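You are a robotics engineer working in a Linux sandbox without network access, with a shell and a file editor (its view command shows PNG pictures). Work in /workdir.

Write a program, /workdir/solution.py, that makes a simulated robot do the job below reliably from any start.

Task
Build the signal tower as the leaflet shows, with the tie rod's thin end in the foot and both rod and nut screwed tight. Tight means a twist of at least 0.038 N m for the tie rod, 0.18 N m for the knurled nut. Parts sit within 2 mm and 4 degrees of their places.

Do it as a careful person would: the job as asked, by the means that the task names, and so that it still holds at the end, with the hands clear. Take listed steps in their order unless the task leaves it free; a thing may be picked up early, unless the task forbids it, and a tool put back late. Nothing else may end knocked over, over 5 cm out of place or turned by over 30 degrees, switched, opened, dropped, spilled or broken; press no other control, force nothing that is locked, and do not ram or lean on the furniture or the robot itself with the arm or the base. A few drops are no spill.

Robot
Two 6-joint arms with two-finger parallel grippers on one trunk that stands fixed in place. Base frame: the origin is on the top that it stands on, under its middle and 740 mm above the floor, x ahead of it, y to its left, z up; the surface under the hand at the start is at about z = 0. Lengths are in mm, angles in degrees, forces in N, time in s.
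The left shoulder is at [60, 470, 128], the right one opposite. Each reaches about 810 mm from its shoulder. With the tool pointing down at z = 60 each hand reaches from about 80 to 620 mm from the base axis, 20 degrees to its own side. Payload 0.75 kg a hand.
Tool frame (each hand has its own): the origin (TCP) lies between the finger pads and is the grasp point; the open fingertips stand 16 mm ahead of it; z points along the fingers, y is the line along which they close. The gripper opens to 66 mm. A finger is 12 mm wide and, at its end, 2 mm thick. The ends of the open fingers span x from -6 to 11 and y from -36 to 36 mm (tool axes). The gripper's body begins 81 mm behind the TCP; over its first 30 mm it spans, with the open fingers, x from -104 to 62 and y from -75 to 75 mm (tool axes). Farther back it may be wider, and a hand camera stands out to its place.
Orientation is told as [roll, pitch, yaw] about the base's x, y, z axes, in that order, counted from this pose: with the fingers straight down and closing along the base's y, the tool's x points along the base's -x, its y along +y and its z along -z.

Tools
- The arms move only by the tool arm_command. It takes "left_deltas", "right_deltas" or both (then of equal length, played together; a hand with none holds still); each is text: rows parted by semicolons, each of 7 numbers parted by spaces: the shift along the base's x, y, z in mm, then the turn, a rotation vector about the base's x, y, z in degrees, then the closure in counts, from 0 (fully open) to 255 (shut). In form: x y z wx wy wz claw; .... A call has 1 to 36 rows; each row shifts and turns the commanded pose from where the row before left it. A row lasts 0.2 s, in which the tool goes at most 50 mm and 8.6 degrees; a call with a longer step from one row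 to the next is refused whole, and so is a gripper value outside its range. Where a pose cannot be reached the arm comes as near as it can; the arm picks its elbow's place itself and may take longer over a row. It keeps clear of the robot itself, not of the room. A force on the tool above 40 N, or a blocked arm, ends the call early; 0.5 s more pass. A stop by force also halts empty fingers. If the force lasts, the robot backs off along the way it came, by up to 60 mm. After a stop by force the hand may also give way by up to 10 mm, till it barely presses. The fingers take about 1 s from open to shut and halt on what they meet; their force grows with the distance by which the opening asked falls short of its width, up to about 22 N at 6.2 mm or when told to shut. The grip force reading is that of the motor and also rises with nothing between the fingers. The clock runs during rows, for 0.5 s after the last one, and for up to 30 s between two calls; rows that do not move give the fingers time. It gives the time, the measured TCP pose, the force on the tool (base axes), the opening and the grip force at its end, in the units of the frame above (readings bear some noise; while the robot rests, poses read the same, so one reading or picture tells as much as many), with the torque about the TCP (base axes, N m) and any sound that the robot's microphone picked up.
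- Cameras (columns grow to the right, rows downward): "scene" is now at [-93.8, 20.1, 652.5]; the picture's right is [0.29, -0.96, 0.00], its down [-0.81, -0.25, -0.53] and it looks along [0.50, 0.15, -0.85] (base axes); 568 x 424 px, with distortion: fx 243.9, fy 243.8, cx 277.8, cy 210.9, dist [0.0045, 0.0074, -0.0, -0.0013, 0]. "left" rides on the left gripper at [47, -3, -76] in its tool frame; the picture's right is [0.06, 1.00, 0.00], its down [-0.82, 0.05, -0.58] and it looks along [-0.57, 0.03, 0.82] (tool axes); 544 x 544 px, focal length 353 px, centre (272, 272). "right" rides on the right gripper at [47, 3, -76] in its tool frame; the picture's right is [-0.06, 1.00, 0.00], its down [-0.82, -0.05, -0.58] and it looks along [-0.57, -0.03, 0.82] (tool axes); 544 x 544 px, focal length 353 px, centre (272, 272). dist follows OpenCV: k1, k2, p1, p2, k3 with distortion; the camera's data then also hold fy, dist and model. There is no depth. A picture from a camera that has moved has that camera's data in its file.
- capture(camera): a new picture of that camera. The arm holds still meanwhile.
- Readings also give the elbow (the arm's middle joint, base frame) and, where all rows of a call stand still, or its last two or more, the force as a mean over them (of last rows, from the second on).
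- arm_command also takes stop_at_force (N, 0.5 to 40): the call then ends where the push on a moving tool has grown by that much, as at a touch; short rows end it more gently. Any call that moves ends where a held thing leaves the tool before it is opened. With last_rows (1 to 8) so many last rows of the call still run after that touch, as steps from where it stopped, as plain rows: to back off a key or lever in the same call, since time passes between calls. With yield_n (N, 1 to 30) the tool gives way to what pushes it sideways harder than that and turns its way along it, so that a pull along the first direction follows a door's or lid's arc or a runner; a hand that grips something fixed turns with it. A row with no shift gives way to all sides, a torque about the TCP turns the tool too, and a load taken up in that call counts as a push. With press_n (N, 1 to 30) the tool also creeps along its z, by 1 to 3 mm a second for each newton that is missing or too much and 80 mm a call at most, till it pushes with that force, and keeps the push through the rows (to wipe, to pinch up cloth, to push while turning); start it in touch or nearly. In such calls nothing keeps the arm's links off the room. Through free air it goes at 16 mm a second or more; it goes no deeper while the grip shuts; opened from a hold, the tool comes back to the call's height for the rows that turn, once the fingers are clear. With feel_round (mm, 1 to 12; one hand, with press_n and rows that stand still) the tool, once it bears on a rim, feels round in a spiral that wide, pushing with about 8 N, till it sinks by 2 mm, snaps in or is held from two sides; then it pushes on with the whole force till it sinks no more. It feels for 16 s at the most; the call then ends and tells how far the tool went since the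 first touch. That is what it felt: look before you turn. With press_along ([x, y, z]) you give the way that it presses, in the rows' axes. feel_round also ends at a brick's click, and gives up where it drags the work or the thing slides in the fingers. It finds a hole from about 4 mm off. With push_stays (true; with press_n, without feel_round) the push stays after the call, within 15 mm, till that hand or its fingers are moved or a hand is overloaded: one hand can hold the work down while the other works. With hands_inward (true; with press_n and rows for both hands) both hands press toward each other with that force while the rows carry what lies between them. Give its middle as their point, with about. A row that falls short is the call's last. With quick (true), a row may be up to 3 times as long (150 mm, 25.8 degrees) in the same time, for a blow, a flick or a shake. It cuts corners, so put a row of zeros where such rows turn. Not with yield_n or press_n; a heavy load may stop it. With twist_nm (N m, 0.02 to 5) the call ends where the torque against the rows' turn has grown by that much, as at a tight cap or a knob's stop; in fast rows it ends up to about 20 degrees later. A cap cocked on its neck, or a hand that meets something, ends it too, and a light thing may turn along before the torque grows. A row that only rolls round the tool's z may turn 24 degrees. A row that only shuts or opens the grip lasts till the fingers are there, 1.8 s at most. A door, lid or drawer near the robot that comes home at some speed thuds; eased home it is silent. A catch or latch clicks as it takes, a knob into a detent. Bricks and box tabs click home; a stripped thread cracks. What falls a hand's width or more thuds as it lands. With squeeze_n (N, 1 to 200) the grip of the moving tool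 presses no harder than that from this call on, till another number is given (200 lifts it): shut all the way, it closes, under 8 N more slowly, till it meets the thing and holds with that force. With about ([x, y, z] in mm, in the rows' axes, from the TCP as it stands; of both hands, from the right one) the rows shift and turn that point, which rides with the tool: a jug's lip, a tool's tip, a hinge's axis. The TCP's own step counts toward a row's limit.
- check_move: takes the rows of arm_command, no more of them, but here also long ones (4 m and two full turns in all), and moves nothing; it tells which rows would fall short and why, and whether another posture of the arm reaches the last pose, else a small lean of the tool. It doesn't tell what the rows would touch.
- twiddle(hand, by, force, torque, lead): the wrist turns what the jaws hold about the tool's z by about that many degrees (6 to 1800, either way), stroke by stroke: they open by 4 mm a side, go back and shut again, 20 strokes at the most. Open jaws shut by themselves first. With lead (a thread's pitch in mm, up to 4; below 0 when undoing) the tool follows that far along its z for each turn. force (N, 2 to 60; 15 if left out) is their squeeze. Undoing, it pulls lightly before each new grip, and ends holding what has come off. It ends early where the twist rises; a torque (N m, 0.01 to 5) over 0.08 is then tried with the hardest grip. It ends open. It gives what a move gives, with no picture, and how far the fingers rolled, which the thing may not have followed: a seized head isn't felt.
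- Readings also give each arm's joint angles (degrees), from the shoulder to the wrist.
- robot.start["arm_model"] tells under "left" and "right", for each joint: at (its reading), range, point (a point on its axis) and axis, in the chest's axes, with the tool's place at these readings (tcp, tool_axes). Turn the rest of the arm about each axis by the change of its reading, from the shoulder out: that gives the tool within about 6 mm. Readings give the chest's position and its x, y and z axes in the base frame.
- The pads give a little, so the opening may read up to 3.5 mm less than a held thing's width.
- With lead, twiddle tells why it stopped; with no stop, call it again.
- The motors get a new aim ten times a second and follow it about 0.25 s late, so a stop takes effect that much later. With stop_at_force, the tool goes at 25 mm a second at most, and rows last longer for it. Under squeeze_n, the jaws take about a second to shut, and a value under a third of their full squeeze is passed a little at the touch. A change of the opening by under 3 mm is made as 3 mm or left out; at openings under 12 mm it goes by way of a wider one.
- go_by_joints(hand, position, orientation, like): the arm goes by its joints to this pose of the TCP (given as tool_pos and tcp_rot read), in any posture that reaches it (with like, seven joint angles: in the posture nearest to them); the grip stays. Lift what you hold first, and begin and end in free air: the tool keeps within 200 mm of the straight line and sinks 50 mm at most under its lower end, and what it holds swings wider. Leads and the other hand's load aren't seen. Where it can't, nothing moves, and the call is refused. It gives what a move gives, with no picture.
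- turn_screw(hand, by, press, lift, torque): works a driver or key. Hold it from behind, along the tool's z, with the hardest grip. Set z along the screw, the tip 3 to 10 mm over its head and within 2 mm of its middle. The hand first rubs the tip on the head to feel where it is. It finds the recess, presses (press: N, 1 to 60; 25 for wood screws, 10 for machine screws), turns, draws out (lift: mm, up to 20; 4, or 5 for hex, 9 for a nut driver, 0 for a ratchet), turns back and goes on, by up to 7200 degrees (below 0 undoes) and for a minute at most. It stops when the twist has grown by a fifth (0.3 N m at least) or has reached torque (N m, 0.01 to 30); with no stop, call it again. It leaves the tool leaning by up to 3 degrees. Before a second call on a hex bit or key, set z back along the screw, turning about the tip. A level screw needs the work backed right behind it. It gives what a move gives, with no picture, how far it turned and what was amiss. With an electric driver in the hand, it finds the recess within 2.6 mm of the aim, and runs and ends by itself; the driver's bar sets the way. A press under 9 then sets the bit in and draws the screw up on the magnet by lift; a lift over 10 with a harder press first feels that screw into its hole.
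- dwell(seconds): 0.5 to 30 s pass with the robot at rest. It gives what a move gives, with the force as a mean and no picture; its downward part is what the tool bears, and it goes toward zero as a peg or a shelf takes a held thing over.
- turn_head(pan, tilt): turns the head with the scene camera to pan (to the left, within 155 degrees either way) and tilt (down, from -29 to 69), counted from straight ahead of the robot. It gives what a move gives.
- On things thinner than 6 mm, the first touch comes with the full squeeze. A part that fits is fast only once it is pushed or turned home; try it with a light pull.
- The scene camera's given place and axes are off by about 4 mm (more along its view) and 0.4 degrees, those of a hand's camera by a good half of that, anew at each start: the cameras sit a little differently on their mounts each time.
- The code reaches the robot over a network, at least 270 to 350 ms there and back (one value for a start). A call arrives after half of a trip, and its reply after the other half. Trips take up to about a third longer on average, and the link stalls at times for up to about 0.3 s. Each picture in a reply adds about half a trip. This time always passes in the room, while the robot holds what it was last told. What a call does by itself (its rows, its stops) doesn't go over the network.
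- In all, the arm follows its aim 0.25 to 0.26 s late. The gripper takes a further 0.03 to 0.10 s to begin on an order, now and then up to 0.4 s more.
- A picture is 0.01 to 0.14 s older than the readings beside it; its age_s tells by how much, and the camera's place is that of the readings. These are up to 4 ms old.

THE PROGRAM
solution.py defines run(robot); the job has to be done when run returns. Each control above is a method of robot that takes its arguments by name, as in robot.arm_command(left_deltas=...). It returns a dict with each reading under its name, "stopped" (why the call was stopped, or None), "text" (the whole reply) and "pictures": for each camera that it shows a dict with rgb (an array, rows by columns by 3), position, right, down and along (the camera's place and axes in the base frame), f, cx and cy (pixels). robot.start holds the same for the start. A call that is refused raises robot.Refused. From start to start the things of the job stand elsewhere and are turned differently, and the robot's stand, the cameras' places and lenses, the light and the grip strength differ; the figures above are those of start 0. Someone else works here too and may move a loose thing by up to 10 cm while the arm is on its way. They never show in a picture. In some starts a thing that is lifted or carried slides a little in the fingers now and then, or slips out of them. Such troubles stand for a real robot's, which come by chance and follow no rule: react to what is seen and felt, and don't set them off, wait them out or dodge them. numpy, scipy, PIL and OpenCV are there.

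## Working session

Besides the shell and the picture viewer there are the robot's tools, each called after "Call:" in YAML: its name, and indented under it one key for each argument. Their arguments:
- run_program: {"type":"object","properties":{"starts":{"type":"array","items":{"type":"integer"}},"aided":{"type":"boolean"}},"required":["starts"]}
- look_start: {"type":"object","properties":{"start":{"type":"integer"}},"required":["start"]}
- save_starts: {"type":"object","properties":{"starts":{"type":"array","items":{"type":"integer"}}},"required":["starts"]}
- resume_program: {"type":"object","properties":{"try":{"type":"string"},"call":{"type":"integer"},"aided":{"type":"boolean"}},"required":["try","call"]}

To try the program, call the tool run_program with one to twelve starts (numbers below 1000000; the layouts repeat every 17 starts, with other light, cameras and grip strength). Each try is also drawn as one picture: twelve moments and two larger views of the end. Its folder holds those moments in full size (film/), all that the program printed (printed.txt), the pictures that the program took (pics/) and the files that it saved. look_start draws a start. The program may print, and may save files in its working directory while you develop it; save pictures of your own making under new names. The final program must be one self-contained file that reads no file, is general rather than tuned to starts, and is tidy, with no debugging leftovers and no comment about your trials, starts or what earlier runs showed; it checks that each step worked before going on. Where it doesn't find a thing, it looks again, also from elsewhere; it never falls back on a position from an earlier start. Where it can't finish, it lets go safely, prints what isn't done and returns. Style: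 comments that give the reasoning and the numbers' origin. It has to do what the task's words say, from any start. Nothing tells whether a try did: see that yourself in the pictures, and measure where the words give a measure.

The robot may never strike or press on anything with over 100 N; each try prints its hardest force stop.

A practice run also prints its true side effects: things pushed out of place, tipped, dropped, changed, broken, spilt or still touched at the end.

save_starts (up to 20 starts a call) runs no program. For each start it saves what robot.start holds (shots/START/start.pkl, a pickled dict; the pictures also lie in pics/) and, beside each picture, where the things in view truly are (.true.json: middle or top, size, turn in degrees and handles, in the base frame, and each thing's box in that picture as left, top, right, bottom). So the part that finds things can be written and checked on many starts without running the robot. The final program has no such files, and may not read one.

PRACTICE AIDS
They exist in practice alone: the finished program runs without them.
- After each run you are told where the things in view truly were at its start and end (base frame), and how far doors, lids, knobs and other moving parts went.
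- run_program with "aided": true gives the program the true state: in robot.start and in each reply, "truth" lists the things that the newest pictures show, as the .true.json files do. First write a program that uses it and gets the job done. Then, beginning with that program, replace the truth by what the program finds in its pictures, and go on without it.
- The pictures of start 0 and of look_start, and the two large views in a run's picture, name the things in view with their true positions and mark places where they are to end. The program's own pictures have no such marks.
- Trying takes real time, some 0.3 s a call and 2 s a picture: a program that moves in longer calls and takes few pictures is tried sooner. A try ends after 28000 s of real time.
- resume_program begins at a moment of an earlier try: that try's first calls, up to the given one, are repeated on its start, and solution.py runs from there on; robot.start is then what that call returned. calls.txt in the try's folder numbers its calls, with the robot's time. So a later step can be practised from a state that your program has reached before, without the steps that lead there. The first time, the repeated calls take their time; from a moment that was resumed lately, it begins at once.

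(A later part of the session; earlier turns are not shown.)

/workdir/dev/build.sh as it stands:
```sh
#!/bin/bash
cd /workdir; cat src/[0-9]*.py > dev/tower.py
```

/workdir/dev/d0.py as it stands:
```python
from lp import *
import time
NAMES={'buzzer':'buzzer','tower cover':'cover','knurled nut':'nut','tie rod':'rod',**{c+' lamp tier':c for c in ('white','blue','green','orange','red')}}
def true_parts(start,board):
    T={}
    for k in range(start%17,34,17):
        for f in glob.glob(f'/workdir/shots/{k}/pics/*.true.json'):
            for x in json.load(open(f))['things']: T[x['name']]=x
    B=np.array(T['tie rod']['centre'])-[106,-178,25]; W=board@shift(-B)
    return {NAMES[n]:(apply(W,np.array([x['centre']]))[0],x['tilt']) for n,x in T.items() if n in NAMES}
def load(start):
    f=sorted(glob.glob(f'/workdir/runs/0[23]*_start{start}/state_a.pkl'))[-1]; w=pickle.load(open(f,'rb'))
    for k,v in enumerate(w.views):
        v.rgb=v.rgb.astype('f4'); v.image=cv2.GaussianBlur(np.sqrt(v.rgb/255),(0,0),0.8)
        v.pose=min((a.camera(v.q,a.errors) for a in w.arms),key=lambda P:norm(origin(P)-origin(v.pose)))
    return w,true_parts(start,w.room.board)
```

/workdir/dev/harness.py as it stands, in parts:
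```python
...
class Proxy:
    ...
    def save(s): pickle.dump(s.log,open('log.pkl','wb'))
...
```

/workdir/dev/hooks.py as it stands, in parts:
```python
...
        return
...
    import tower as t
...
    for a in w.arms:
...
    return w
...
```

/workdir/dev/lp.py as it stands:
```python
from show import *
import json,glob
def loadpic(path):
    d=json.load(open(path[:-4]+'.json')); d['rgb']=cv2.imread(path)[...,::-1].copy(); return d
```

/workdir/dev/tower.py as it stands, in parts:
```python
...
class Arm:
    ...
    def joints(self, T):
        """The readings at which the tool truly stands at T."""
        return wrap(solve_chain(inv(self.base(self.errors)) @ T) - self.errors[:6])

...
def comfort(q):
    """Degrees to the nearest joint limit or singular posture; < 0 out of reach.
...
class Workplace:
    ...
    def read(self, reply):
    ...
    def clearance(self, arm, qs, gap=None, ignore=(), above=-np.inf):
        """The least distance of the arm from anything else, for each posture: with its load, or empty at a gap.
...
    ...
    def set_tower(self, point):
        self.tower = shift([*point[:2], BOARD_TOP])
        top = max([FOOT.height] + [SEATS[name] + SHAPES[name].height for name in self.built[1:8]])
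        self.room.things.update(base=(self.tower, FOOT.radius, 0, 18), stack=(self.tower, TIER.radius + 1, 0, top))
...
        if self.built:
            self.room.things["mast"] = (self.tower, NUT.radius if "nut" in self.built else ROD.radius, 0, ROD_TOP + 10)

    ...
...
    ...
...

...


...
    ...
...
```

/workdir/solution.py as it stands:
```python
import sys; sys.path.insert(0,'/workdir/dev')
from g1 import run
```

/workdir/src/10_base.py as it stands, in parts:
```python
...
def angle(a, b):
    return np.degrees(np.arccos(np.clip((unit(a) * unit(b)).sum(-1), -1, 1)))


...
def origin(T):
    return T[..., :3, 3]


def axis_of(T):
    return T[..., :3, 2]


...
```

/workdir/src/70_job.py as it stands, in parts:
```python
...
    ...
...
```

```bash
            qs = qs[fit]
            room = self.clearance(arm, qs, gap, ("arm", "floor", *ignore)).min(1)
            centres, radii = arm_balls(arm, qs, gap)
            height = (centres[..., 2] - radii - floor(self.room.board, centres)).min((1, 2))
            way = norm((qs[:, 0] - arm.q) * JOINT_SWEEP)
            value = np.minimum(ease[fit], 25) + 2 * np.minimum(room, 18) + 3 * np.minimum(height, 4) - way / 12
            worth[fit] = np.where((room > 2.5) & (height > 0), value, -np.inf)
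        return worth

    # ---- motion
''')
s=s.replace('''                arm.command, arm.command_known = arm.resting(arm.q), False
                return reply["stopped"]
''','''                arm.command, arm.command_known = arm.resting(arm.q), False
            if arm.load and arm.gap < 1.4 * arm.load.shape.radius:
                arm.load, self.hint = None, origin(arm.tool())
                raise Failed("the part slipped out of the fingers")
            if reply["stopped"]:
                return reply["stopped"]
''')
s=s.replace('''        self.casts =''','''        self.hint = None                    # where to look first for a part that is missing
        self.casts =''')
s=s.replace('FINGER_OUTLINE = np.array([(8, 1, 18), (-3, 1, 18), (-12, 0, -60), (-13, 0, -74), (26, 0, -40), (26, 45, -55), (-13, 45, -74)])','FINGER_OUTLINE = np.array([(9, 0, 18), (-3, 0, 18), (-12, -1, -60), (-13, -1, -74), (26, -1, -40), (26, 45, -55), (-13, 45, -74)])')
open(p,'w').write(s)
E
cat > src/60_survey.py <<'E'


# ---------------------------------------------------------------------------------- knowing where things are

class Survey(Workplace):
    """Keeps track of the tower and of the loose parts."""

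    def __init__(self, robot):
        super().__init__(robot)
        self.tower = None                   # the pose of the foot's underside
        self.built = []                     # names of the parts that are on it
        self.parts = {}                     # the loose parts whose places are known, by name
        self.seen_in = {}                   # the view that last showed each of them
        self.rod_is_sure = False            # whether the loose rod's thin end is known

    # ---- the tower

    def set_tower(self, point):
        self.tower = shift([*point[:2], BOARD_TOP])
        top = max([FOOT.height] + [SEATS[name] + SHAPES[name].height for name in self.built[1:8]])
        self.room.things.update(base=(self.tower, FOOT.radius, 0, 18), stack=(self.tower, TIER.radius + 1, 0, top))
        self.room.things.pop("mast", None)
        if self.built:
            self.room.things["mast"] = (self.tower, NUT.radius if "nut" in self.built else ROD.radius, 0, ROD_TOP + 10)

    def tower_shape(self):
        """The tower as far as it is built; the shiny rod and the nut, whose heights vary, are left out."""
        return Shape.stack([(FOOT, 0)] + [(SHAPES[name], SEATS[name]) for name in self.built[1:8]])

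    def see_tower(self, view, reach=20):
        """Measure the tower in a view: it is loose, and a touch moves it. Returns its pose, or None."""
        shape, spread = self.tower_shape(), [3, 3, 1, 0.2]
        pose, score = fit_shape(shape, self.tower, [view], spread)
        if score < 0.6:
            pose, score = max((pose, score), locate(shape, [self.tower], view, reach, spread), key=lambda fit: fit[1])
        trace("tower", round(score, 2), origin(pose) - origin(self.tower), axis_of(pose)[:2] * 57.3)  # dev
        if score < 0.4:
            return None
        self.set_tower(origin(pose))
        return pose

    def find_kit(self):
        """Find the board and the foot with the scene camera."""
        for pan, tilt in ((0, 62), (0, 50), (20, 58), (-20, 58)):
            self.read(self.robot.turn_head(pan=pan, tilt=tilt))
            board, foot, score = find_board(View(self.robot.capture(camera="scene")["pictures"]["scene"], self.casts["scene"]))
            if score > 0.25:
                return board, origin(foot)
        raise Failed("the board and the foot were not found")

    def calibrate(self, arm):
        """Look at the board from many postures until the arm's model is good; returns the views."""
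        board, foot, side = origin(self.room.board), origin(self.tower), Y * arm.side
        # First the board's far end and its near edge, which fix all six ways a camera can be off; then the foot.
        aims = [(board + 60 * X + 300 * side, 300, 20), (board - 120 * X + 300 * side, 300, 20), (board - 120 * X + 130 * side, 300, 20),
                (board + 70 * X + 130 * side, 300, 20), (foot, 240, 35), (foot, 200, 40), (foot, 260, 40)]
        views = []
        for target, distance, slant in aims * 2:
            qs = self.viewpoints(arm, np.tile(target, (600, 1)), 0.9 * distance, 1.1 * distance, slant)
            qs = qs[np.argsort(np.abs(qs - arm.q).max(1))[:40]]
            # The posture about which the model knows least, without going far for it.
            gains = [np.linalg.slogdet(arm.expect_camera(q)[1])[1] - np.abs(q - arm.q).max() / 25 for q in qs]
            if gains:
                self.travel(arm, qs[np.argmax(gains)])
                views.append(self.look(arm))
            for view in views:
                view.pose = arm.camera(view.q, arm.errors)
            if self.landmark is None and len(arm.sightings) >= 4 and target is foot and self.see_tower(views[-1]) is not None:
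                self.set_tower(origin(fit_shape(FOOT, self.tower, views[2:], [2, 2, 0.05, 0.02])[0]))
                self.landmark = self.tower
            if len(arm.sightings) >= len(aims) and self.landmark is not None:
                self.park(arm)
                return views
        raise Failed(f"the {arm.name} camera could not be calibrated on the board")

    def prepare(self):
        """Find the board, which fixes the frame of the whole job, calibrate both arms on it and find the parts."""
        self.room.board = find_board(View(self.robot.start["pictures"]["scene"], self.casts["scene"]))[0]
        for arm in self.arms:
            self.park(arm)
        self.room.board, foot = self.find_kit()
        self.set_tower(foot)
        for k, point in enumerate(apply(self.room.board, np.array(RESTS_AT))):
            self.room.things[f"rest {k}"] = (along(point + Z * 20, X @ self.room.board[:3, :3].T), 8, -17, 17)
        views = [view for arm in self.arms for view in self.calibrate(arm)]
        self.landmark = None
        self.scan(views)
        self.search("rod", views)

    # ---- the loose parts

    def note(self, name, pose, view):
        self.parts[name], self.seen_in[name] = Part(SHAPES[name], pose), view
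        self.room.put(name, *self.parts[name])
        trace("found", name, apply(inv(self.room.board), SHAPES[name].middle(pose)[None])[0], round(angle(axis_of(pose), Z)))  # dev

    def forget(self, name):
        if name in self.parts:
            self.hint = SHAPES[name].middle(self.parts.pop(name).pose)
            del self.room.things[name]

    def missing(self):
        return [name for name in SEARCH_ORDER if name not in self.parts and name not in self.built]

    def uncluttered(self, view, wanted=None):
        """A copy of the view without the robot, the leaflet, the tower and the known parts other than the wanted one."""
        view = view.copy()
        for name, (pose, radius, low, high) in self.room.things.items():
            if name != wanted and not name.startswith("rest"):
                for z in np.arange(low, high, 100.0):       # in pieces, as the top may lie behind the camera
                    view.hide(cylinder_hull(pose, radius + 2, z, min(z + 100, high)))
        for arm in self.arms:
            view.hide(cylinder_hull(shift(origin(arm.nominal_base) * [1, 1, 0]), 112, 0, 130))
        view.hide(apply(self.room.board, LEAFLET))
        return view

    def scan(self, views):
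        """Look through pictures for the parts that are missing."""
        board, names = self.room.board, [name for name in self.missing() if name != "rod"]
        spots = [(*spot, view) for view in views for spot in likely_spots(self.uncluttered(view), names)] if names else []
        for name in names:
            best = (0.6, None, None)
            for _, _, point, view in sorted((spot for spot in spots if spot[0] == name), key=lambda spot: -spot[1]):
                clear = self.uncluttered(view)
                if best[0] < 0.75 and clear.sees(clear.project(point[None]))[0]:
                    pose, score = recognise(name, clear, point, board)
                    middle = SHAPES[name].middle(pose)[None]
                    if score > best[0] and has_colour(clear, name, pose) and clear.sees(clear.project(middle))[0]:
                        best = (score, pose, clear)
            if best[1] is not None:
                self.note(name, *best[1:])
        if "rod" not in self.built and not ("rod" in self.parts and self.rod_is_sure):
            for view in reversed(views):
                pose, score, sure = find_rod(self.uncluttered(view, "rod"), board)
                if score > 0.4 and (sure or "rod" not in self.parts or len(views) == 1):
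                    self.note("rod", pose, view)
                    self.rod_is_sure = sure
                    if sure:
                        break

    def search(self, name, views=()):
        """Look round until the named part is known, and the others too if a few looks will do: they are in the way."""
        points = GRID[::10, ::10].reshape(-1, 3)
        points = points[(self.room.distance(points, ("floor", *self.parts)) > 5) & (norm(np.abs(points[:, :2]) - SHOULDER[:2]) > 130)]
        weights = np.exp(-np.maximum(off_board(self.room.board, points), 0) / 60)
        if self.hint is not None:
            weights += 30 * np.exp(-(norm((points - self.hint)[:, :2]) / 100) ** 2)
        for view in views:
            weights[view.shows(points)] *= 0.1
        for attempt in range(20):
            if name == "rod" and name in self.parts and not self.rod_is_sure:
                # Only a part of it may have been seen, so look at its line well beyond both ends.
                line = apply(self.parts[name].pose, np.linspace(-40, ROD.height + 40, 15)[:, None] * Z)
                view = self.watch(line, np.ones(len(line)), 230, 300, 20)
                self.forget(name)
            elif name not in self.parts or self.missing() and attempt < 8:
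                view = self.watch(points, weights)
            else:
                return
            self.scan([view])
            weights[view.shows(points)] *= 0.1
            if attempt == 12 and name not in self.parts:    # another part may have been taken for it, or noted in its place
                for other in list(self.parts):
                    self.forget(other)
        raise Failed(f"the {name} was not found")

    def confirm(self, name, view):
        """Measure a part anew in a close view; if it is no longer there, forget it and look for it in that view."""
        shape, pose = self.parts[name]
        middle, clear = shape.middle(pose), self.uncluttered(view, name)
        if shape is ROD:
            # This view does not show both ends, so only the rod's line is taken from it.
            seen, score, _ = find_rod(clear, self.room.board)
            way = axis_of(seen) * np.sign(axis_of(seen) @ axis_of(pose))
            now = origin(seen) + way * ((middle - origin(seen)) @ way)
            there = score > 0.2 and norm(now - middle) < 4 and angle(way, axis_of(pose)) < 3
            seen = along(now - way * ROD.height / 2, way)
        else:
            seen, score = recognise(name, clear, middle, self.room.board, self.seen_in[name])
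            there = score > 0.45 and norm(shape.middle(seen) - middle) < 12
        trace("confirm", name, round(score, 2), shape.middle(seen) - middle, there)  # dev
        if there:
            self.note(name, seen, clear)
        else:
            self.forget(name)
            self.scan([view])
        return there
E
cat > src/70_job.py <<'E'


# ---------------------------------------------------------------------------------- the job

HEADINGS = np.arange(0, 360, 5.0)
# Grasps as (height on the part, lean from its axis, how far the TCP stays back), the best first.
# The hand comes from the side so that the rod can rise through the part past the camera, and
# takes the low parts with its fingertips to keep them off the board.
GRASPS = {ROD: [(102, 62, 7), (102, 75, 10), (102, 90, 14.5)],
          TIER: [(22, 47, 0), (22, 42, 0), (22, 52, 0), (24, 32, 2), (24, 20, 4), (22, 62, 0)],
          COVER: [(12, 40, 10), (12, 30, 10), (12, 18, 10), (11, 55, 10)],
          NUT: [(12.5, 40, 10), (12.5, 30, 10), (12.5, 18, 10), (11, 55, 8)]}
GRASPS[BUZZER] = GRASPS[TIER]
HOVER = 60.0                                    # from this high the camera measures a part before the grasp


def opening(shape):
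    """A gap that leaves 8 mm or more on either side of a part."""
    return min(66, 2 * shape.radius + (22 if shape is ROD else 17))


def grasp_path(grasps):
    """The way down to each grasp, square to the line along which the fingers close."""
    y = grasps[:, :3, 1]
    return shift(unit(Z - y * y[:, 2:])[:, None] * np.array([[HOVER], [HOVER / 2], [0]])) @ grasps[:, None]


def squared(pose):
    """A held part's pose in the tool frame, spun about its own axis until its y lies along the tool's."""
    return pose @ turn(2, np.degrees(np.arctan2(-pose[1, 0], pose[1, 1])))


class Job(Survey):

    # ---- taking a part

    def plan_grasp(self, name, part, to_fit):
        """The best arm and grasp path for a part, or None; to_fit asks for a grasp in which it can go on the tower."""
        shape, plans = part.shape, []
        any_grasps = [(max(shape.height / 2, 10), lean, 10) for lean in range(-165, 181, 15)]
        for rank, (height, lean, back) in enumerate(GRASPS[shape] if to_fit else any_grasps):
            grasps = tool_pose(Z * height, HEADINGS, lean) @ shift(-Z * back)
            paths = grasp_path(part.pose @ grasps)
            # A part that is to be put down again is best taken with the hand leaning by 45 degrees.
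            handicap = 8 * rank if to_fit else np.abs(angle(axis_of(paths[:, 0]), -Z) - 45) / 1.5
            for arm in self.arms:
                worth = self.rate(arm, paths, opening(shape), (name,)) - handicap
                plans.append((worth.max(), arm, paths[worth.argmax()], inv(grasps[0])))
        for worth, arm, path, held in sorted(plans, key=lambda plan: -plan[0]):
            if worth > -np.inf and (not to_fit or self.plan_fitting(arm, name, held) is not None):
                return arm, path
        return None

    def fetch(self, name):
        """Take a part in a grasp in which it can go on the tower; returns the arm."""
        confirmed = False
        for _ in range(10):
            self.search(name)
            plan = self.plan_grasp(name, self.parts[name], True)
            to_fit, plan = plan is not None, plan or self.plan_grasp(name, self.parts[name], False)
            if plan is None:                                # its pose may have been misjudged
                self.forget(name)
                continue
            arm, path = plan
            off = untwist(inv(arm.tool()) @ path[0])
            if confirmed and norm(off[:3]) < 25 and norm(off[3:]) < 20:
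                self.take(arm, name, path)
                if to_fit:
                    return arm
                self.put_down(arm, name)
                confirmed = False
            else:
                self.park(self.other(arm))
                self.grip(arm, opening(SHAPES[name]))
                self.travel(arm, arm.joints(path[0]))
                confirmed = self.confirm(name, self.look(arm))
        raise Failed(f"the {name} could not be taken")

    def take(self, arm, name, path):
        """Go down a grasp path, shut the fingers on the part and lift it."""
        shape, pose = self.parts[name]
        try:
            self.straight(arm, path[1])
            if self.straight(arm, path[2], 8, stop_at_force=20):
                raise Failed(f"the hand met something on its way down to the {name}")
            error = self.settle(arm, np.zeros(3), origin(path[2]), 1.5, 1.0)
            gap = self.grip(arm, 0)
            trace("take", name, error, gap, arm.q)  # dev
            # The pads give by up to 3.5 mm.
            if not -4.5 < gap - 2 * shape.radius < 2:
                raise Failed(f"the fingers shut to {gap:.0f} mm at the {name}")
        except Failed:
            self.grip(arm, opening(shape))
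            self.straight(arm, path[0])
            raise
        finally:
            self.forget(name)
        # The pads have centred the part and set it square to them.
        held = inv(arm.tool()) @ pose
        arm.load = Part(shape, squared(along(origin(held) * [1, 0, 1], axis_of(held) * [1, 0, 1])))
        self.straight(arm, shift(Z * (HOVER + 10)) @ arm.tool())

    def put_down(self, arm, name):
        """Put the held part where there is room and where it can be taken to fit it: upright, or else on its side."""
        shape, held = arm.load.shape, self.see_load(arm, self.look(arm))
        spots = GRID[::10, ::10].reshape(-1, 3)
        spots = spots[off_board(self.room.board, spots) < -45]
        # About 370 mm from its shoulder an arm can come from all sides.
        worth = np.minimum(self.room.distance(spots, ("floor",)), 110) - np.abs(norm(spots - origin(arm.nominal_base)) - 380) / 4
        for lean, spot in itertools.product((0, -90, 90), spots[np.argsort(-worth)[:12:2]]):
            middle = np.r_[spot[:2], BOARD_TOP + (shape.radius if lean else shape.height / 2)]
            poses = shift(middle) @ turn(2, HEADINGS[::3]) @ turn(1, lean) @ shift(-Z * shape.height / 2)
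            paths = grasp_path(poses @ inv(held))
            worth = self.rate(arm, paths, opening(shape))
            for k in np.argsort(-worth)[:4]:
                if worth[k] > -np.inf and self.plan_grasp(name, Part(shape, poses[k]), True):
                    self.travel(arm, arm.joints(paths[k, 0]))
                    self.straight(arm, shift(Z * 8) @ paths[k, 2])
                    self.straight(arm, shift(-Z) @ paths[k, 2], 3)
                    arm.load = None
                    self.grip(arm, opening(shape))
                    self.straight(arm, paths[k, 0])
                    self.note(name, poses[k], None)
                    return
        raise Failed(f"there is no place to put the {name} down")

    def see_load(self, arm, view):
        """Measure how the held part sits in the fingers, where it may have slid; returns its pose in the tool frame."""
        shape, held = arm.load
        tool, whole = arm.tool(view.q), view.copy()
        whole.free[:] = 1                                   # the part is in front of the fingers
        pose, score = fit_shape(shape, tool @ held, [whole], [2, 1, 2, 3])
        if score < 0.6:
            # It can only slide between the pads and swing about the line through them.
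            swung = tool @ turn(1, np.arange(-30, 31, 5.0)) @ held
            pose, score = max((pose, score), locate(shape, swung, whole, 12, [2, 1, 2, 3]), key=lambda fit: fit[1])
        trace("held", round(score, 2), untwist(inv(held) @ inv(tool) @ pose))  # dev
        if score > 0.35:
            arm.load = Part(shape, squared(inv(tool) @ pose))
        return arm.load.pose

    # ---- fitting it

    def plan_fitting(self, arm, name, held):
        """The best heading from which the arm can fit a part held like this, or None.

        It first holds the part beyond the rod, to see both, and leaves toward the hand's back.
        """
        shape = SHAPES[name]
        top, end = (HOLE + 30, HOLE - 3) if shape is ROD else (ROD_TOP + 10, SEATS[name] + 5 * (shape is NUT))
        places = [(-(shape.radius + 18) * (shape is not ROD), 0, top), *np.linspace(Z * top, Z * end, 6), (55, 0, end + 3)]
        paths = self.tower @ turn(2, HEADINGS)[:, None] @ shift(np.array(places)) @ inv(held)
        worth = self.rate(arm, paths, opening(shape), (name,))
        return HEADINGS[worth.argmax()] if worth.max() > -np.inf else None

    def holding_at(self, arm, tower, heading, height, out=0.0):
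        """The tool's pose with the held part's underside at a height on the tower, or that far out toward the hand."""
        return tower @ turn(2, heading) @ shift([out, 0, height]) @ inv(arm.load.pose)

    def release(self, arm, name, heading):
        """Let go of a part that is on the tower and draw the hand back."""
        arm.load = None
        self.built.append(name)
        self.set_tower(origin(self.tower))
        self.grip(arm, opening(SHAPES[name]))
        self.straight(arm, shift(turn(2, heading)[:3, 0] * 55 + Z * 3) @ arm.tool())

    def watch_hole(self, holder, heading):
        """Bring the free hand's camera to see the foot's hole from the side of the hand that holds the rod."""
        arm, hole = self.other(holder), origin(self.tower) + Z * HOLE
        qs = self.viewpoints(arm, np.tile(hole + Z * 15, (3000, 1)), 160, 220, 58)
        cameras = arm.camera(qs, arm.errors)
        # The higher the hole lies in the picture, the less the fingers hide of the foot.
        across = np.abs(unit(origin(cameras) - hole) @ turn(2, heading)[:3, 1])
        self.grip(arm, 66)
        self.travel(arm, qs[np.argmax(across - norm((qs - arm.q) * JOINT_SWEEP) / 1000)])

    def see_rod_tip(self, arm):
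        """Measure the held rod with both cameras, each against the foot; returns the way from its tip to the hole."""
        views = [self.look(self.other(arm)), self.look(arm)]
        tool = arm.tool(views[1].q)
        for k, view in enumerate(views):
            around = view.copy()
            around.hide(ROD.hull(tool @ arm.load.pose, 1))
            foot, score = (self.see_tower(around, 110), 1) if k == 0 else fit_shape(FOOT, self.tower, [around], [2, 2, 0.5, 0.02])
            if foot is None:
                raise Failed("the foot was not where it had been")
            view.pose = shift(apply(self.tower, Z[None] * HOLE)[0] - apply(foot, Z[None] * HOLE)[0]) @ view.pose
            trace("  foot", score, origin(foot) - origin(self.tower))  # dev
        keep(self, views, "tip")  # dev
        pose, score = fit_shape(ROD, tool @ arm.load.pose, views, [2, 2, 2, 2], (8, 5, 3, 2))
        trace("  rod", round(score, 2), untwist(inv(tool @ arm.load.pose) @ pose), "tip", origin(pose) - origin(self.tower) - Z * HOLE)  # dev
        arm.load = Part(ROD, squared(inv(tool) @ pose))
        return origin(self.tower) + Z * HOLE - origin(pose)

    def insert_rod(self, arm, heading):
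        """Stand the rod's thin end in the foot's hole."""
        self.travel(arm, arm.joints(self.holding_at(arm, self.tower, heading, HOLE + 30)))
        self.watch_hole(arm, heading)
        self.see_rod_tip(arm)
        for _ in range(4):
            self.straight(arm, self.holding_at(arm, self.tower, heading, HOLE + 10), 8)
            for _ in range(3):
                self.settle(arm, origin(arm.load.pose), origin(self.tower) + Z * (HOLE + 4), 0.5)
                if norm(self.see_rod_tip(arm)[:2]) < 1:
                    break
            # The tip sinks 2.6 mm before its thread meets the foot's; the rest is the soft arm's push.
            self.straight(arm, shift(-Z * 11) @ arm.tool(), 3)
            way = self.see_rod_tip(arm)
            if norm(way[:2]) < 1.3:
                self.release(arm, "rod", heading)
                self.park(self.other(arm))
                return
        self.straight(arm, self.holding_at(arm, self.tower, heading, HOLE + 30), 8)
        raise Failed("the rod's tip did not find the hole")

    def thread(self, arm, name, heading):
        """Lower a part over the rod onto the one below, or the nut onto the rod's thread."""
        shape = SHAPES[name]
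        self.travel(arm, arm.joints(self.holding_at(arm, self.tower, heading, ROD_TOP + 10, -shape.radius - 18)))
        view = self.look(arm)
        keep(self, [view], name + "_over")  # dev
        view.hide(shape.hull(arm.tool(view.q) @ self.see_load(arm, view), 1))
        tower = self.see_tower(view)
        if tower is None:
            raise Failed("the tower was not where it had been")

        def lower_to(height, pace, **options):
            """Returns by how much the part stays above that height."""
            stop = self.straight(arm, self.holding_at(arm, tower, heading, height), pace, **options)
            lag = origin(inv(tower) @ arm.tool() @ arm.load.pose) - Z * height
            trace("lower", round(height), lag, self.reply[arm.name + "_wrist_force"], stop)  # dev
            return lag[2]

        lower_to(ROD_TOP + 10, 15)
        lower_to(ROD_TOP + 3, 5)
        self.settle(arm, origin(arm.load.pose), apply(tower, Z[None] * (ROD_TOP + 3))[0], 0.6 if shape is NUT else 1.2)
        # The nut goes 6.6 mm down before its thread meets the rod's.
        entered = lower_to(ROD_TOP - 7, 2) < 3.5 if shape is NUT else lower_to(ROD_TOP - 10, 3) < 4.5
        if entered and shape is not NUT:
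            entered = lower_to(SEATS[name] + 8, 10, stop_at_force=20) < 6 and lower_to(SEATS[name] - 3, 4) < 7
        if not entered:
            lower_to(ROD_TOP + 10, 10)
            raise Failed(f"the {name} did not go down the rod")
        self.release(arm, name, heading)
        view = self.look(arm)
        keep(self, [view], name + "_after")  # dev
        self.see_tower(view)

    def mount(self, name):
        if name not in self.built:
            arm = next((arm for arm in self.arms if arm.load), None) or self.fetch(name)
            heading = self.plan_fitting(arm, name, arm.load.pose)
            if heading is None:
                self.put_down(arm, name)
                raise Failed(f"the {name} has slid too far in the fingers")
            if name == "rod":
                self.insert_rod(arm, heading)
            else:
                self.thread(arm, name, heading)

    # ---- screwing

    def roll(self, arm, angles, gap=None, **options):
        """Turn the wrist's last joint through the angles, all other joints at rest; then set the gap."""
        poses = arm.command @ turn(2, np.array(angles, float) - arm.read_joints(arm.command)[5])
        return self.send(arm, poses, None if gap is None else claw_for(gap), **options)

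    def stroke(self, arm, name, steps, twist_nm):
        """Take a new grip and turn clockwise by the steps; returns the turn made, and whether the twist ended it."""
        shape, start = SHAPES[name], -sum(steps) / 2
        self.roll(arm, [arm.q[5]], 2 * shape.radius + 11)
        self.roll(arm, np.linspace(arm.q[5], start, int(abs(arm.q[5] - start) / 22) + 2)[1:], 0)
        if not -4.5 < arm.gap - 2 * shape.radius < 2:
            raise Failed(f"the fingers shut to {arm.gap:.0f} mm at the {name}")
        before = arm.q[5]
        stop = self.roll(arm, start + np.cumsum([0, *steps]), twist_nm=twist_nm)
        trace("stroke", name, round(arm.q[5] - before), arm.gap, origin(inv(self.tower) @ arm.tool()), self.reply[arm.name + "_moment"][2], stop and stop[:60])  # dev
        return arm.q[5] - before, stop is not None

    def screw(self, name):
        """Turn the rod or the nut from straight above until it is tight."""
        height, seated, tight = SCREWS[name]
        arm = min(self.arms, key=lambda arm: norm(origin(arm.nominal_base) - origin(self.tower)))
        shoulder = origin(arm.nominal_base) - origin(self.tower)
        heading = np.degrees(np.arctan2(shoulder[1], shoulder[0])) + 180

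        def above(tower, up=0.0, out=0.0):
            return tower @ tool_pose(Z * (height + up), heading, 0) @ shift(X * out)

        # So high up the arm is almost stretched; it comes in sideways from its shoulder's side.
        self.park(self.other(arm))
        self.grip(arm, 40)
        self.travel(arm, arm.joints(above(self.tower, 12, 50)))
        view = self.look(arm)
        keep(self, [view], name + "_screw")  # dev
        tower = self.see_tower(view)
        if tower is None:
            raise Failed("the tower was not where it had been")
        try:
            self.straight(arm, above(tower, 8), 10)
            self.straight(arm, above(tower), 5)
            self.settle(arm, np.zeros(3), origin(above(tower)), 0.7)
            self.grip(arm, 2 * SHAPES[name].radius + 11)
            turned = 0
            while turned < 3200:
                step, stopped = self.stroke(arm, name, [6, 6, 12] + [23] * 12, seated)
                turned += max(step, 60)
                if stopped and any(self.stroke(arm, name, [4] * 10, tight)[1] for _ in range(2)):
                    return
            raise Failed(f"the {name} did not get tight")
        finally:
            self.grip(arm, 40)
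            self.roll(arm, np.linspace(arm.q[5], arm.joints(above(tower))[5], 10))
            self.straight(arm, above(tower, 8), 5)
            self.straight(arm, above(tower, 12, 55))

    # ---- the whole

    def persist(self, step, *arguments):
        """Do a step, trying again from the state that a failure leaves."""
        for attempt in range(6):
            try:
                return step(*arguments)
            except (Failed, self.robot.Refused) as why:
                if attempt == 5:
                    raise
                print(f"Trying again: {why}")
                for arm in self.arms:
                    arm.command_known = False

    def build(self):
        for name in SHAPES:
            if name not in self.done:
                self.persist(self.mount, name)
                if name in SCREWS:
                    self.persist(self.screw, name)
                self.done.append(name)
                mark(self, name)  # dev
        for arm in self.arms:
            self.park(arm)


# Where the TCP grips above the foot's underside, the twist (N m) that tells that the thread has
# run down, and the twist that counts as tight: a little over what the task asks.
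SCREWS = {"rod": (HOLE + 165, 0.03, 0.04), "nut": (SEATS["nut"] + 22.5, 0.06, 0.205)}
E
python - <<'E'
p='/workdir/src/10_base.py'; s=open(p).read()
s=s.replace('import functools\n','import functools\nimport itertools\n').replace('from scipy.optimize import linear_sum_assignment\n','').replace('X, Y, Z = np.eye(3)\n','from hooks import trace, keep, mark  # dev\n\nX, Y, Z = np.eye(3)\n').replace('Rotation\n\nfrom hooks','Rotation\nfrom hooks')
open(p,'w').write(s)
p='/workdir/src/35_kit.py'; s=open(p).read()
s=s.replace('''
FOOT = Shape''','''# The leaflet's corners, with 60 mm to spare on either side: it stands loose behind the board.
LEAFLET = np.array([(x, y, z) for x, z in ((172, 0), (275, 265), (370, 0)) for y in (-270, 270)], float)

FOOT = Shape''',1)
open(p,'w').write(s)
p='/workdir/src/50_robot.py'; s=open(p).read()
s=s.replace('''        claw = int(round(255 * (1 - gap / 66)))
        if claw != arm.claw:
            self.send(arm, [arm.resting(arm.q)], claw)
''','''        if claw_for(gap) != arm.claw:
            self.send(arm, [arm.resting(arm.q)], claw_for(gap))
''').replace('''class Workplace:''','''def claw_for(gap):
    return int(round(255 * (1 - gap / 66)))


class Workplace:''')
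open(p,'w').write(s)
p='/workdir/src/60_survey.py'; s=open(p).read()
s=s.replace('''        self.parts = {} ''','''        self.done = []                      # and of those that are also screwed tight, if they need it
        self.parts = {} ''')
open(p,'w').write(s)
E
mv src/60_job.py dev/old_job.py
cat > dev/hooks.py <<'E'
import pickle, copy, numpy as np, os
np.set_printoptions(precision=1,suppress=True,linewidth=200)
S=dict(robot=None,file=None,n=0)
def trace(*a):
    r=S['robot']
    if r is None: 
        if S.get('print'): print(*a)
        return
    if S['file'] is None: S['file']=open('trace.txt','w',buffering=1)
    t=[l[2]['time_s'] for l in r.log[-4:] if 'time_s' in l[2]]
    print(f"[{r.n+S['n']} {t[-1] if t else 0:.0f}]",*a,file=S['file'])
def slim(v):
    if v is None: return None
    v=copy.copy(v); v.image=None; v.__dict__.pop('edge_maps',None); v.rgb=np.clip(v.rgb.round(),0,255).astype('u1'); return v
def fat(v):
    import cv2
    if v is not None and v.image is None: v.rgb=v.rgb.astype('f4'); v.image=cv2.GaussianBlur(np.sqrt(v.rgb/255),(0,0),0.8)
    return v
def frozen(w,light=False):
    u=copy.copy(w); u.robot=None; u.seen_in={} if light else {k:slim(v) for k,v in w.seen_in.items()}; u.open_views={} if light else {k:slim(v) for k,v in w.open_views.items()}; u.reply={k:v for k,v in w.reply.items() if k!='pictures'}; return u
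def thaw(w):
    import tower as t
    for v in [*w.seen_in.values(),*w.open_views.values()]: fat(v)
    w.parts={n:t.Part(t.SHAPES[n],p.pose) for n,p in w.parts.items()}
    for a in w.arms:
        if a.load: a.load=t.Part(t.SHAPES[[n for n in t.SHAPES if n not in w.built][0]],a.load.pose)
    return w
def keep(w,views,name):
    r=S['robot']
    if r is not None: pickle.dump((frozen(w,True),[slim(v) for v in views]),open(f"view_{r.n+S['n']:04d}_{name}.pkl",'wb'))
def mark(w,name):
    r=S['robot']
    if r is None: return
    u=frozen(w); u.call=r.n+S['n']; pickle.dump(u,open(f'state_{name}.pkl','wb')); trace('==== CHECKPOINT',name)
E
sh dev/build.sh; cd dev; cat > o1.py <<'E'
from d0 import *
import hooks, tower
def job(s):
    w,T=load(s); w.seen_in={}; w.hint=None; w.rod_is_sure=False; w.done=[]; w.parts={}
    for v in w.open_views.values(): hooks.fat(v)
    for k, point in enumerate(apply(w.room.board, np.array(RESTS_AT))): w.room.things[f"rest {k}"] = (along(point + Z * 20, X @ w.room.board[:3, :3].T), 8, -17, 17)
    return w,T
if __name__=='__main__':
  for s in range(int(sys.argv[1]),17,2):
    w,T=job(s); t0=time.process_time(); w.scan(w.views[:14]); t1=time.process_time()-t0; m=w.missing(); sure=w.rod_is_sure
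    for v in w.views[14:]: w.scan([v])
    bad=[(n,int(norm(p.shape.middle(p.pose)-T[n][0])),int(angle(axis_of(p.pose),Z)),int(T[n][1])) for n,p in w.parts.items() if norm(p.shape.middle(p.pose)-T[n][0])>4 or (n!='rod' and abs(angle(axis_of(p.pose),Z)-T[n][1])>6)]
    print(s,'missing',m,'->',w.missing(),'sure',sure,w.rod_is_sure,axis_of(w.parts['rod'].pose).round(1) if 'rod' in w.parts else None,'bad',bad,round(t1),round(time.process_time()-t0),flush=True)
    w.views=None; pickle.dump((hooks.frozen(w),T),open(f'/tmp/job{s}.pkl','wb'))
E
export OMP_NUM_THREADS=1 OPENBLAS_NUM_THREADS=1; time (python o1.py 0 & python o1.py 1; wait)
```

```text
0 missing [] -> [] sure True True [-0. -1.  0.] bad [] 5 5
1 missing [] -> [] sure True True [-0. -1.  0.] bad [] 7 7
2 missing [] -> [] sure True True [-0. -1.  0.] bad [('red', 4, 1, 0)] 5 5
3 missing [] -> [] sure True True [ 0. -1.  0.] bad [] 5 5
4 missing [] -> [] sure True True [-0. -1.  0.] bad [] 6 6
5 missing [] -> [] sure True True [-0. -1.  0.] bad [] 5 5
6 missing [] -> [] sure True True [-0. -1.  0.] bad [] 5 5
7 missing [] -> [] sure True True [-0. -1.  0.] bad [] 9 9
8 missing [] -> [] sure True True [ 0. -1.  0.] bad [] 5 5
10 missing [] -> [] sure True True [-0. -1.  0.] bad [] 5 5
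9 missing [] -> [] sure True True [ 0. -1.  0.] bad [] 7 7
11 missing [] -> [] sure True True [-0. -1.  0.] bad [('white', 6, 178, 0)] 6 6
12 missing [] -> [] sure True True [-0. -1.  0.] bad [] 9 9
13 missing [] -> [] sure True True [-0. -1.  0.] bad [] 7 7
14 missing [] -> [] sure True True [-0. -1.  0.] bad [('buzzer', 3, 11, 22)] 10 10
15 missing [] -> [] sure False True [-0. -1.  0.] bad [] 9 10
16 missing [] -> [] sure True True [-0. -1.  0.] bad [] 7 7
real	1m0.706s
user	1m56.178s
sys	0m1.827s
```

```bash
cd /workdir/dev; cat > o2.py <<'E'
from d0 import *
import hooks
for s in range(int(sys.argv[1]),17,2):
    w,T=pickle.load(open(f'/tmp/job{s}.pkl','rb')); hooks.thaw(w); out=[]; t0=time.process_time()
    for n in SHAPES:
        plan=w.plan_grasp(n,w.parts[n],True); tag=''
        if plan is None: plan=w.plan_grasp(n,w.parts[n],False); tag='REGRASP'
        if plan is None: out.append(n+' NONE')
        else:
            arm,path=plan; I=inv(path[2])@w.parts[n].pose; qs=arm.joints(path)
            out.append(f"{n[:3]} {tag}{arm.name[0]}{angle(axis_of(I),-Z):.0f} c{comfort(qs).min():.0f} r{w.clearance(arm,qs,opening(SHAPES[n]),('arm','floor',n)).min():.0f}")
        w.forget(n); w.built.append(n); w.set_tower(origin(w.tower))
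    print(s,' | '.join(out),round(time.process_time()-t0),flush=True)
E
export OMP_NUM_THREADS=1 OPENBLAS_NUM_THREADS=1; time (python o2.py 0 & python o2.py 1; wait)
```

```text
1 rod r62 c25 r19 | buz r47 c38 r22 | whi l47 c35 r19 | blu r47 c38 r19 | gre l42 c34 r15 | ora l47 c36 r41 | red l47 c35 r49 | cov r40 c37 r30 | nut r40 c37 r50 1
0 rod r62 c31 r19 | buz r47 c39 r20 | whi l47 c35 r20 | blu r47 c40 r24 | gre l47 c36 r23 | ora l47 c49 r36 | red l47 c43 r81 | cov r40 c48 r38 | nut r40 c42 r19 1
3 rod r62 c38 r18 | buz r47 c33 r19 | whi l47 c25 r31 | blu r47 c38 r18 | gre l47 c47 r22 | ora l47 c37 r53 | red l47 c40 r19 | cov l40 c34 r51 | nut r40 c45 r61 1
2 rod r62 c26 r19 | buz r47 c37 r18 | whi r47 c24 r17 | blu r47 c51 r12 | gre l47 c36 r24 | ora l47 c52 r41 | red l47 c36 r22 | cov r40 c44 r51 | nut l40 c26 r17 2
5 rod r62 c36 r19 | buz r47 c46 r95 | whi l47 c41 r21 | blu r47 c27 r10 | gre l47 c38 r13 | ora l47 c43 r74 | red r47 c38 r42 | cov l40 c35 r55 | nut REGRASPr120 c29 r9 1
4 rod r62 c29 r18 | buz r47 c39 r20 | whi l47 c31 r21 | blu r47 c52 r18 | gre l47 c32 r24 | ora l47 c49 r29 | red l47 c37 r39 | cov r40 c38 r22 | nut r40 c37 r18 1
7 rod r62 c28 r18 | buz r47 c37 r20 | whi l47 c40 r44 | blu l47 c29 r22 | gre l47 c37 r14 | ora l47 c47 r67 | red l47 c38 r55 | cov r40 c36 r48 | nut r18 c43 r15 1
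6 rod r62 c34 r19 | buz r47 c36 r36 | whi r47 c36 r22 | blu l47 c28 r21 | gre l47 c35 r39 | ora l47 c46 r57 | red l47 c46 r41 | cov r40 c39 r41 | nut r40 c42 r57 1
9 rod r62 c26 r19 | buz r47 c33 r26 | whi r47 c24 r11 | blu l47 c26 r20 | gre l47 c33 r19 | ora l47 c40 r40 | red l47 c52 r36 | cov r40 c38 r26 | nut r40 c43 r20 1
8 rod r62 c34 r19 | buz r47 c30 r20 | whi l47 c29 r24 | blu r47 c29 r14 | gre l47 c36 r19 | ora l47 c49 r60 | red l47 c40 r66 | cov r40 c41 r70 | nut r40 c44 r65 1
11 rod r62 c37 r19 | buz r47 c33 r19 | whi REGRASPl135 c50 r20 | blu r47 c32 r22 | gre l47 c45 r20 | ora l47 c34 r72 | red l47 c47 r18 | cov l40 c37 r60 | nut r40 c34 r39 1
10 rod r62 c28 r19 | buz r47 c37 r51 | whi l47 c14 r16 | blu r42 c46 r18 | gre l47 c44 r31 | ora l47 c42 r38 | red l47 c36 r51 | cov r40 c52 r38 | nut NONE 1
13 rod r62 c35 r19 | buz r47 c46 r18 | whi r47 c30 r20 | blu l47 c26 r22 | gre l47 c39 r34 | ora l47 c45 r24 | red l47 c41 r65 | cov r40 c43 r32 | nut r40 c35 r37 1
12 rod r62 c28 r18 | buz r47 c33 r20 | whi l47 c37 r19 | blu r47 c25 r17 | gre l47 c29 r15 | ora l47 c42 r51 | red l47 c45 r58 | cov r40 c32 r18 | nut r40 c47 r30 1
15 rod r62 c36 r18 | buz r47 c39 r39 | whi l47 c32 r52 | blu l47 c21 r21 | gre l47 c34 r19 | ora l47 c45 r100 | red l47 c43 r40 | cov r40 c49 r60 | nut r40 c45 r59 1
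14 rod r62 c36 r18 | buz r47 c32 r24 | whi l47 c34 r18 | blu r47 c42 r21 | gre l47 c42 r65 | ora l47 c41 r38 | red l47 c45 r53 | cov r40 c37 r63 | nut r40 c35 r18 1
16 rod r62 c37 r18 | buz r47 c43 r42 | whi l47 c15 r20 | blu r47 c42 r25 | gre l47 c31 r21 | ora l47 c43 r70 | red l47 c42 r57 | cov r40 c37 r64 | nut r40 c46 r78 1
real	0m9.884s
user	0m18.328s
sys	0m0.210s
```

```bash
cd /workdir; python - <<'E'
p='/workdir/src/70_job.py'; s=open(p).read()
s=s.replace("[(max(shape.height / 2, 10), lean, 10) for lean","[(shape.height / 2, lean, 12) for lean")
open(p,'w').write(s)
E
sh dev/build.sh; cat > dev/go.py <<'E'
import os
os.environ['OMP_NUM_THREADS']='1'; os.environ['OPENBLAS_NUM_THREADS']='1'
from harness import *
import hooks, tower
def run(robot):
    robot=Proxy(robot); hooks.S['robot']=robot; t0=time.process_time()
    try:
        if robot.start['time_s']>0:
            w=hooks.thaw(pickle.load(open(open('/workdir/dev/resume.txt').read().strip(),'rb'))); w.robot=robot; hooks.S['n']=w.call; w.read(robot.start)
        else:
            w=tower.Job(robot); w.prepare(); hooks.mark(w,'prepared')
        w.build(); print('DONE',w.reply['time_s'],'cpu',round(time.process_time()-t0))
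    except Exception as e:
        print('FAILED',repr(e)); hooks.trace(traceback.format_exc())
    finally: robot.save()
E
echo "import sys; sys.path.insert(0,'/workdir/dev')
from go import run" > solution.py; cd dev; python o2.py 10 | head -1
```

```text
10 rod r62 c28 r19 | buz r47 c37 r51 | whi l47 c14 r16 | blu r42 c46 r18 | gre l47 c44 r31 | ora l47 c42 r38 | red l47 c36 r51 | cov r40 c52 r38 | nut REGRASPr135 c42 r57 2
Traceback (most recent call last):
  File "/workdir/dev/o2.py", line 13, in <module>
    print(s,' | '.join(out),round(time.process_time()-t0),flush=True)
    ~~~~~^^^^^^^^^^^^^^^^^^^^^^^^^^^^^^^^^^^^^^^^^^^^^^^^^^^^^^^^^^^^
BrokenPipeError: [Errno 32] Broken pipe
Exception ignored on flushing sys.stdout:
BrokenPipeError: [Errno 32] Broken pipe
```

Call:
run_program:
  starts: [0,5,10,3]
  aided: true

```text
start 0: the program ran to its end; ended at 793 s after 332 calls; force stops 0; side effects: none; picture: runs/031_start0/film.png
truly, at the start (base frame, mm): buzzer middle [192.0, -181.0, 26.0], turned 104.0 degrees; white lamp tier middle [387.0, 143.0, 26.0], turned 0.0 degrees; blue lamp tier middle [276.0, -146.0, 26.0], turned -109.0 degrees; green lamp tier middle [147.0, 282.0, 26.0], turned 152.0 degrees; orange lamp tier middle [321.0, 271.0, 26.0], turned -134.0 degrees; red lamp tier middle [124.0, 196.0, 26.0], turned 111.0 degrees; tower cover middle [158.0, -103.0, 19.0], turned -56.0 degrees; tie rod middle [366.0, -158.0, 25.0], turned 0.0 degrees; knurled nut middle [326.0, -223.0, 17.0], turned 97.0 degrees; signal tower leaflet middle [527.0, 17.0, 133.0], turned -90.0 degrees; tower kit board middle [260.0, 20.0, 13.0], turned -90.0 degrees; tower foot middle [215.0, 20.0, 36.0], turned -90.0 degrees
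truly, at the end (base frame, mm): buzzer middle [214.0, 21.0, 74.0], turned 88.0 degrees; white lamp tier middle [213.0, 20.0, 100.0], turned -40.0 degrees; blue lamp tier middle [213.0, 21.0, 127.0], turned -120.0 degrees; green lamp tier middle [213.0, 21.0, 154.0], turned -159.0 degrees; orange lamp tier middle [213.0, 21.0, 181.0], turned -145.0 degrees; red lamp tier middle [213.0, 21.0, 208.0], turned 169.0 degrees; tower cover middle [214.0, 21.0, 228.0], turned -97.0 degrees; tie rod middle [214.0, 21.0, 150.0], turned 174.0 degrees; knurled nut middle [214.0, 21.0, 246.0], turned 132.0 degrees
Trying again: the blue did not go down the rod
DONE 792.3 cpu 68

start 5: the program ran to its end; ended at 1958 s after 760 calls; force stops 0; side effects: none; picture: runs/031_start5/film.png
truly, at the start (base frame, mm): buzzer middle [211.0, -193.0, 26.0], turned 89.0 degrees; white lamp tier middle [321.0, 170.0, 26.0], turned 10.0 degrees; blue lamp tier middle [436.0, 40.0, 26.0], turned 96.0 degrees; green lamp tier middle [176.0, 347.0, 26.0], turned 62.0 degrees; orange lamp tier middle [253.0, 286.0, 26.0], turned -93.0 degrees; red lamp tier middle [176.0, -38.0, 26.0], turned -94.0 degrees; tower cover middle [164.0, 190.0, 17.0], turned 166.0 degrees; tie rod middle [416.0, -108.0, 25.0], turned 0.0 degrees; knurled nut middle [468.0, -202.0, 13.0], turned -95.0 degrees; tower foot middle [265.0, 70.0, 36.0], turned -90.0 degrees; tower kit board middle [310.0, 70.0, 13.0], turned -90.0 degrees; signal tower leaflet middle [575.0, 70.0, 133.0], turned -90.0 degrees
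truly, at the end (base frame, mm): buzzer middle [265.0, 70.0, 73.0], turned 59.0 degrees; white lamp tier middle [265.0, 70.0, 100.0], turned 14.0 degrees; blue lamp tier middle [265.0, 70.0, 127.0], turned 116.0 degrees; green lamp tier middle [265.0, 70.0, 154.0], turned -34.0 degrees; orange lamp tier middle [265.0, 70.0, 181.0], turned -147.0 degrees; red lamp tier middle [265.0, 70.0, 208.0], turned -129.0 degrees; tower cover middle [265.0, 70.0, 228.0], turned -118.0 degrees; tie rod middle [265.0, 70.0, 150.0], turned -167.0 degrees; knurled nut middle [468.0, -202.0, 13.0], turned -95.0 degrees; signal tower leaflet middle [575.0, 70.0, 133.0], turned -90.0 degrees; tower kit board middle [310.0, 70.0, 13.0], turned -90.0 degrees; tower foot middle [265.0, 70.0, 36.0], turned -91.0 degrees
Trying again: the orange did not go down the rod
Trying again: the nut was not found
Trying again: the nut was not found
Trying again: the nut was not found
Trying again: the nut could not be taken
Trying again: the nut could not be taken
FAILED Failed('the nut was not found')

start 10: the program ran to its end; ended at 858 s after 385 calls; force stops 0; side effects: none; picture: runs/031_start10/film.png
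truly, at the start (base frame, mm): buzzer middle [55.0, -220.0, 22.0], turned 26.0 degrees; white lamp tier middle [324.0, 30.0, 26.0], turned -46.0 degrees; blue lamp tier middle [264.0, -75.0, 26.0], turned 101.0 degrees; green lamp tier middle [53.0, 136.0, 21.0], turned -146.0 degrees; orange lamp tier middle [289.0, 333.0, 26.0], turned -77.0 degrees; red lamp tier middle [15.0, 227.0, 17.0], turned -113.0 degrees; tower cover middle [75.0, -103.0, 19.0], turned -23.0 degrees; tie rod middle [316.0, -158.0, 25.0], turned 0.0 degrees; knurled nut middle [234.0, -331.0, 8.0], turned 75.0 degrees; signal tower leaflet middle [473.0, -31.0, 133.0], turned -90.0 degrees; tower kit board middle [210.0, 20.0, 13.0], turned -90.0 degrees; tower foot middle [165.0, 20.0, 36.0], turned -90.0 degrees
truly, at the end (base frame, mm): buzzer middle [165.0, 20.0, 74.0], turned -34.0 degrees; white lamp tier middle [165.0, 19.0, 100.0], turned -62.0 degrees; blue lamp tier middle [165.0, 19.0, 127.0], turned 91.0 degrees; green lamp tier middle [165.0, 20.0, 154.0], turned -81.0 degrees; orange lamp tier middle [165.0, 20.0, 181.0], turned -73.0 degrees; red lamp tier middle [165.0, 19.0, 208.0], turned -28.0 degrees; tower cover middle [166.0, 20.0, 228.0], turned -93.0 degrees; tie rod middle [165.0, 20.0, 150.0], turned -165.0 degrees; knurled nut middle [165.0, 20.0, 246.0], turned -67.0 degrees
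Trying again: the white did not go down the rod
Trying again: the cover did not go down the rod
DONE 857.8 cpu 80

start 3: the program ran to its end; ended at 784 s after 333 calls; force stops 0; side effects: none; picture: runs/031_start3/film.png
truly, at the start (base frame, mm): buzzer middle [193.0, -395.0, 26.0], turned 164.0 degrees; white lamp tier middle [391.0, -32.0, 26.0], turned 124.0 degrees; blue lamp tier middle [326.0, -291.0, 26.0], turned -112.0 degrees; green lamp tier middle [179.0, 148.0, 26.0], turned 135.0 degrees; orange lamp tier middle [342.0, 261.0, 21.0], turned 94.0 degrees; red lamp tier middle [240.0, 70.0, 26.0], turned -90.0 degrees; tower cover middle [173.0, 36.0, 19.0], turned 6.0 degrees; tie rod middle [416.0, -258.0, 25.0], turned 0.0 degrees; knurled nut middle [293.0, -363.0, 17.0], turned 147.0 degrees; tower foot middle [265.0, -80.0, 36.0], turned -90.0 degrees; tower kit board middle [310.0, -80.0, 13.0], turned -90.0 degrees; signal tower leaflet middle [577.0, -79.0, 133.0], turned -91.0 degrees
truly, at the end (base frame, mm): buzzer middle [266.0, -80.0, 74.0], turned -56.0 degrees; white lamp tier middle [266.0, -79.0, 100.0], turned 118.0 degrees; blue lamp tier middle [266.0, -80.0, 127.0], turned -132.0 degrees; green lamp tier middle [265.0, -80.0, 154.0], turned 169.0 degrees; orange lamp tier middle [266.0, -80.0, 181.0], turned -37.0 degrees; red lamp tier middle [265.0, -80.0, 208.0], turned -151.0 degrees; tower cover middle [265.0, -80.0, 228.0], turned 84.0 degrees; tie rod middle [265.0, -80.0, 150.0], turned -167.0 degrees; knurled nut middle [265.0, -80.0, 246.0], turned 97.0 degrees; tower foot middle [265.0, -80.0, 36.0], turned -91.0 degrees; tower kit board middle [310.0, -80.0, 13.0], turned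 -90.0 degrees
Trying again: the red did not go down the rod
DONE 783.6 cpu 70
```

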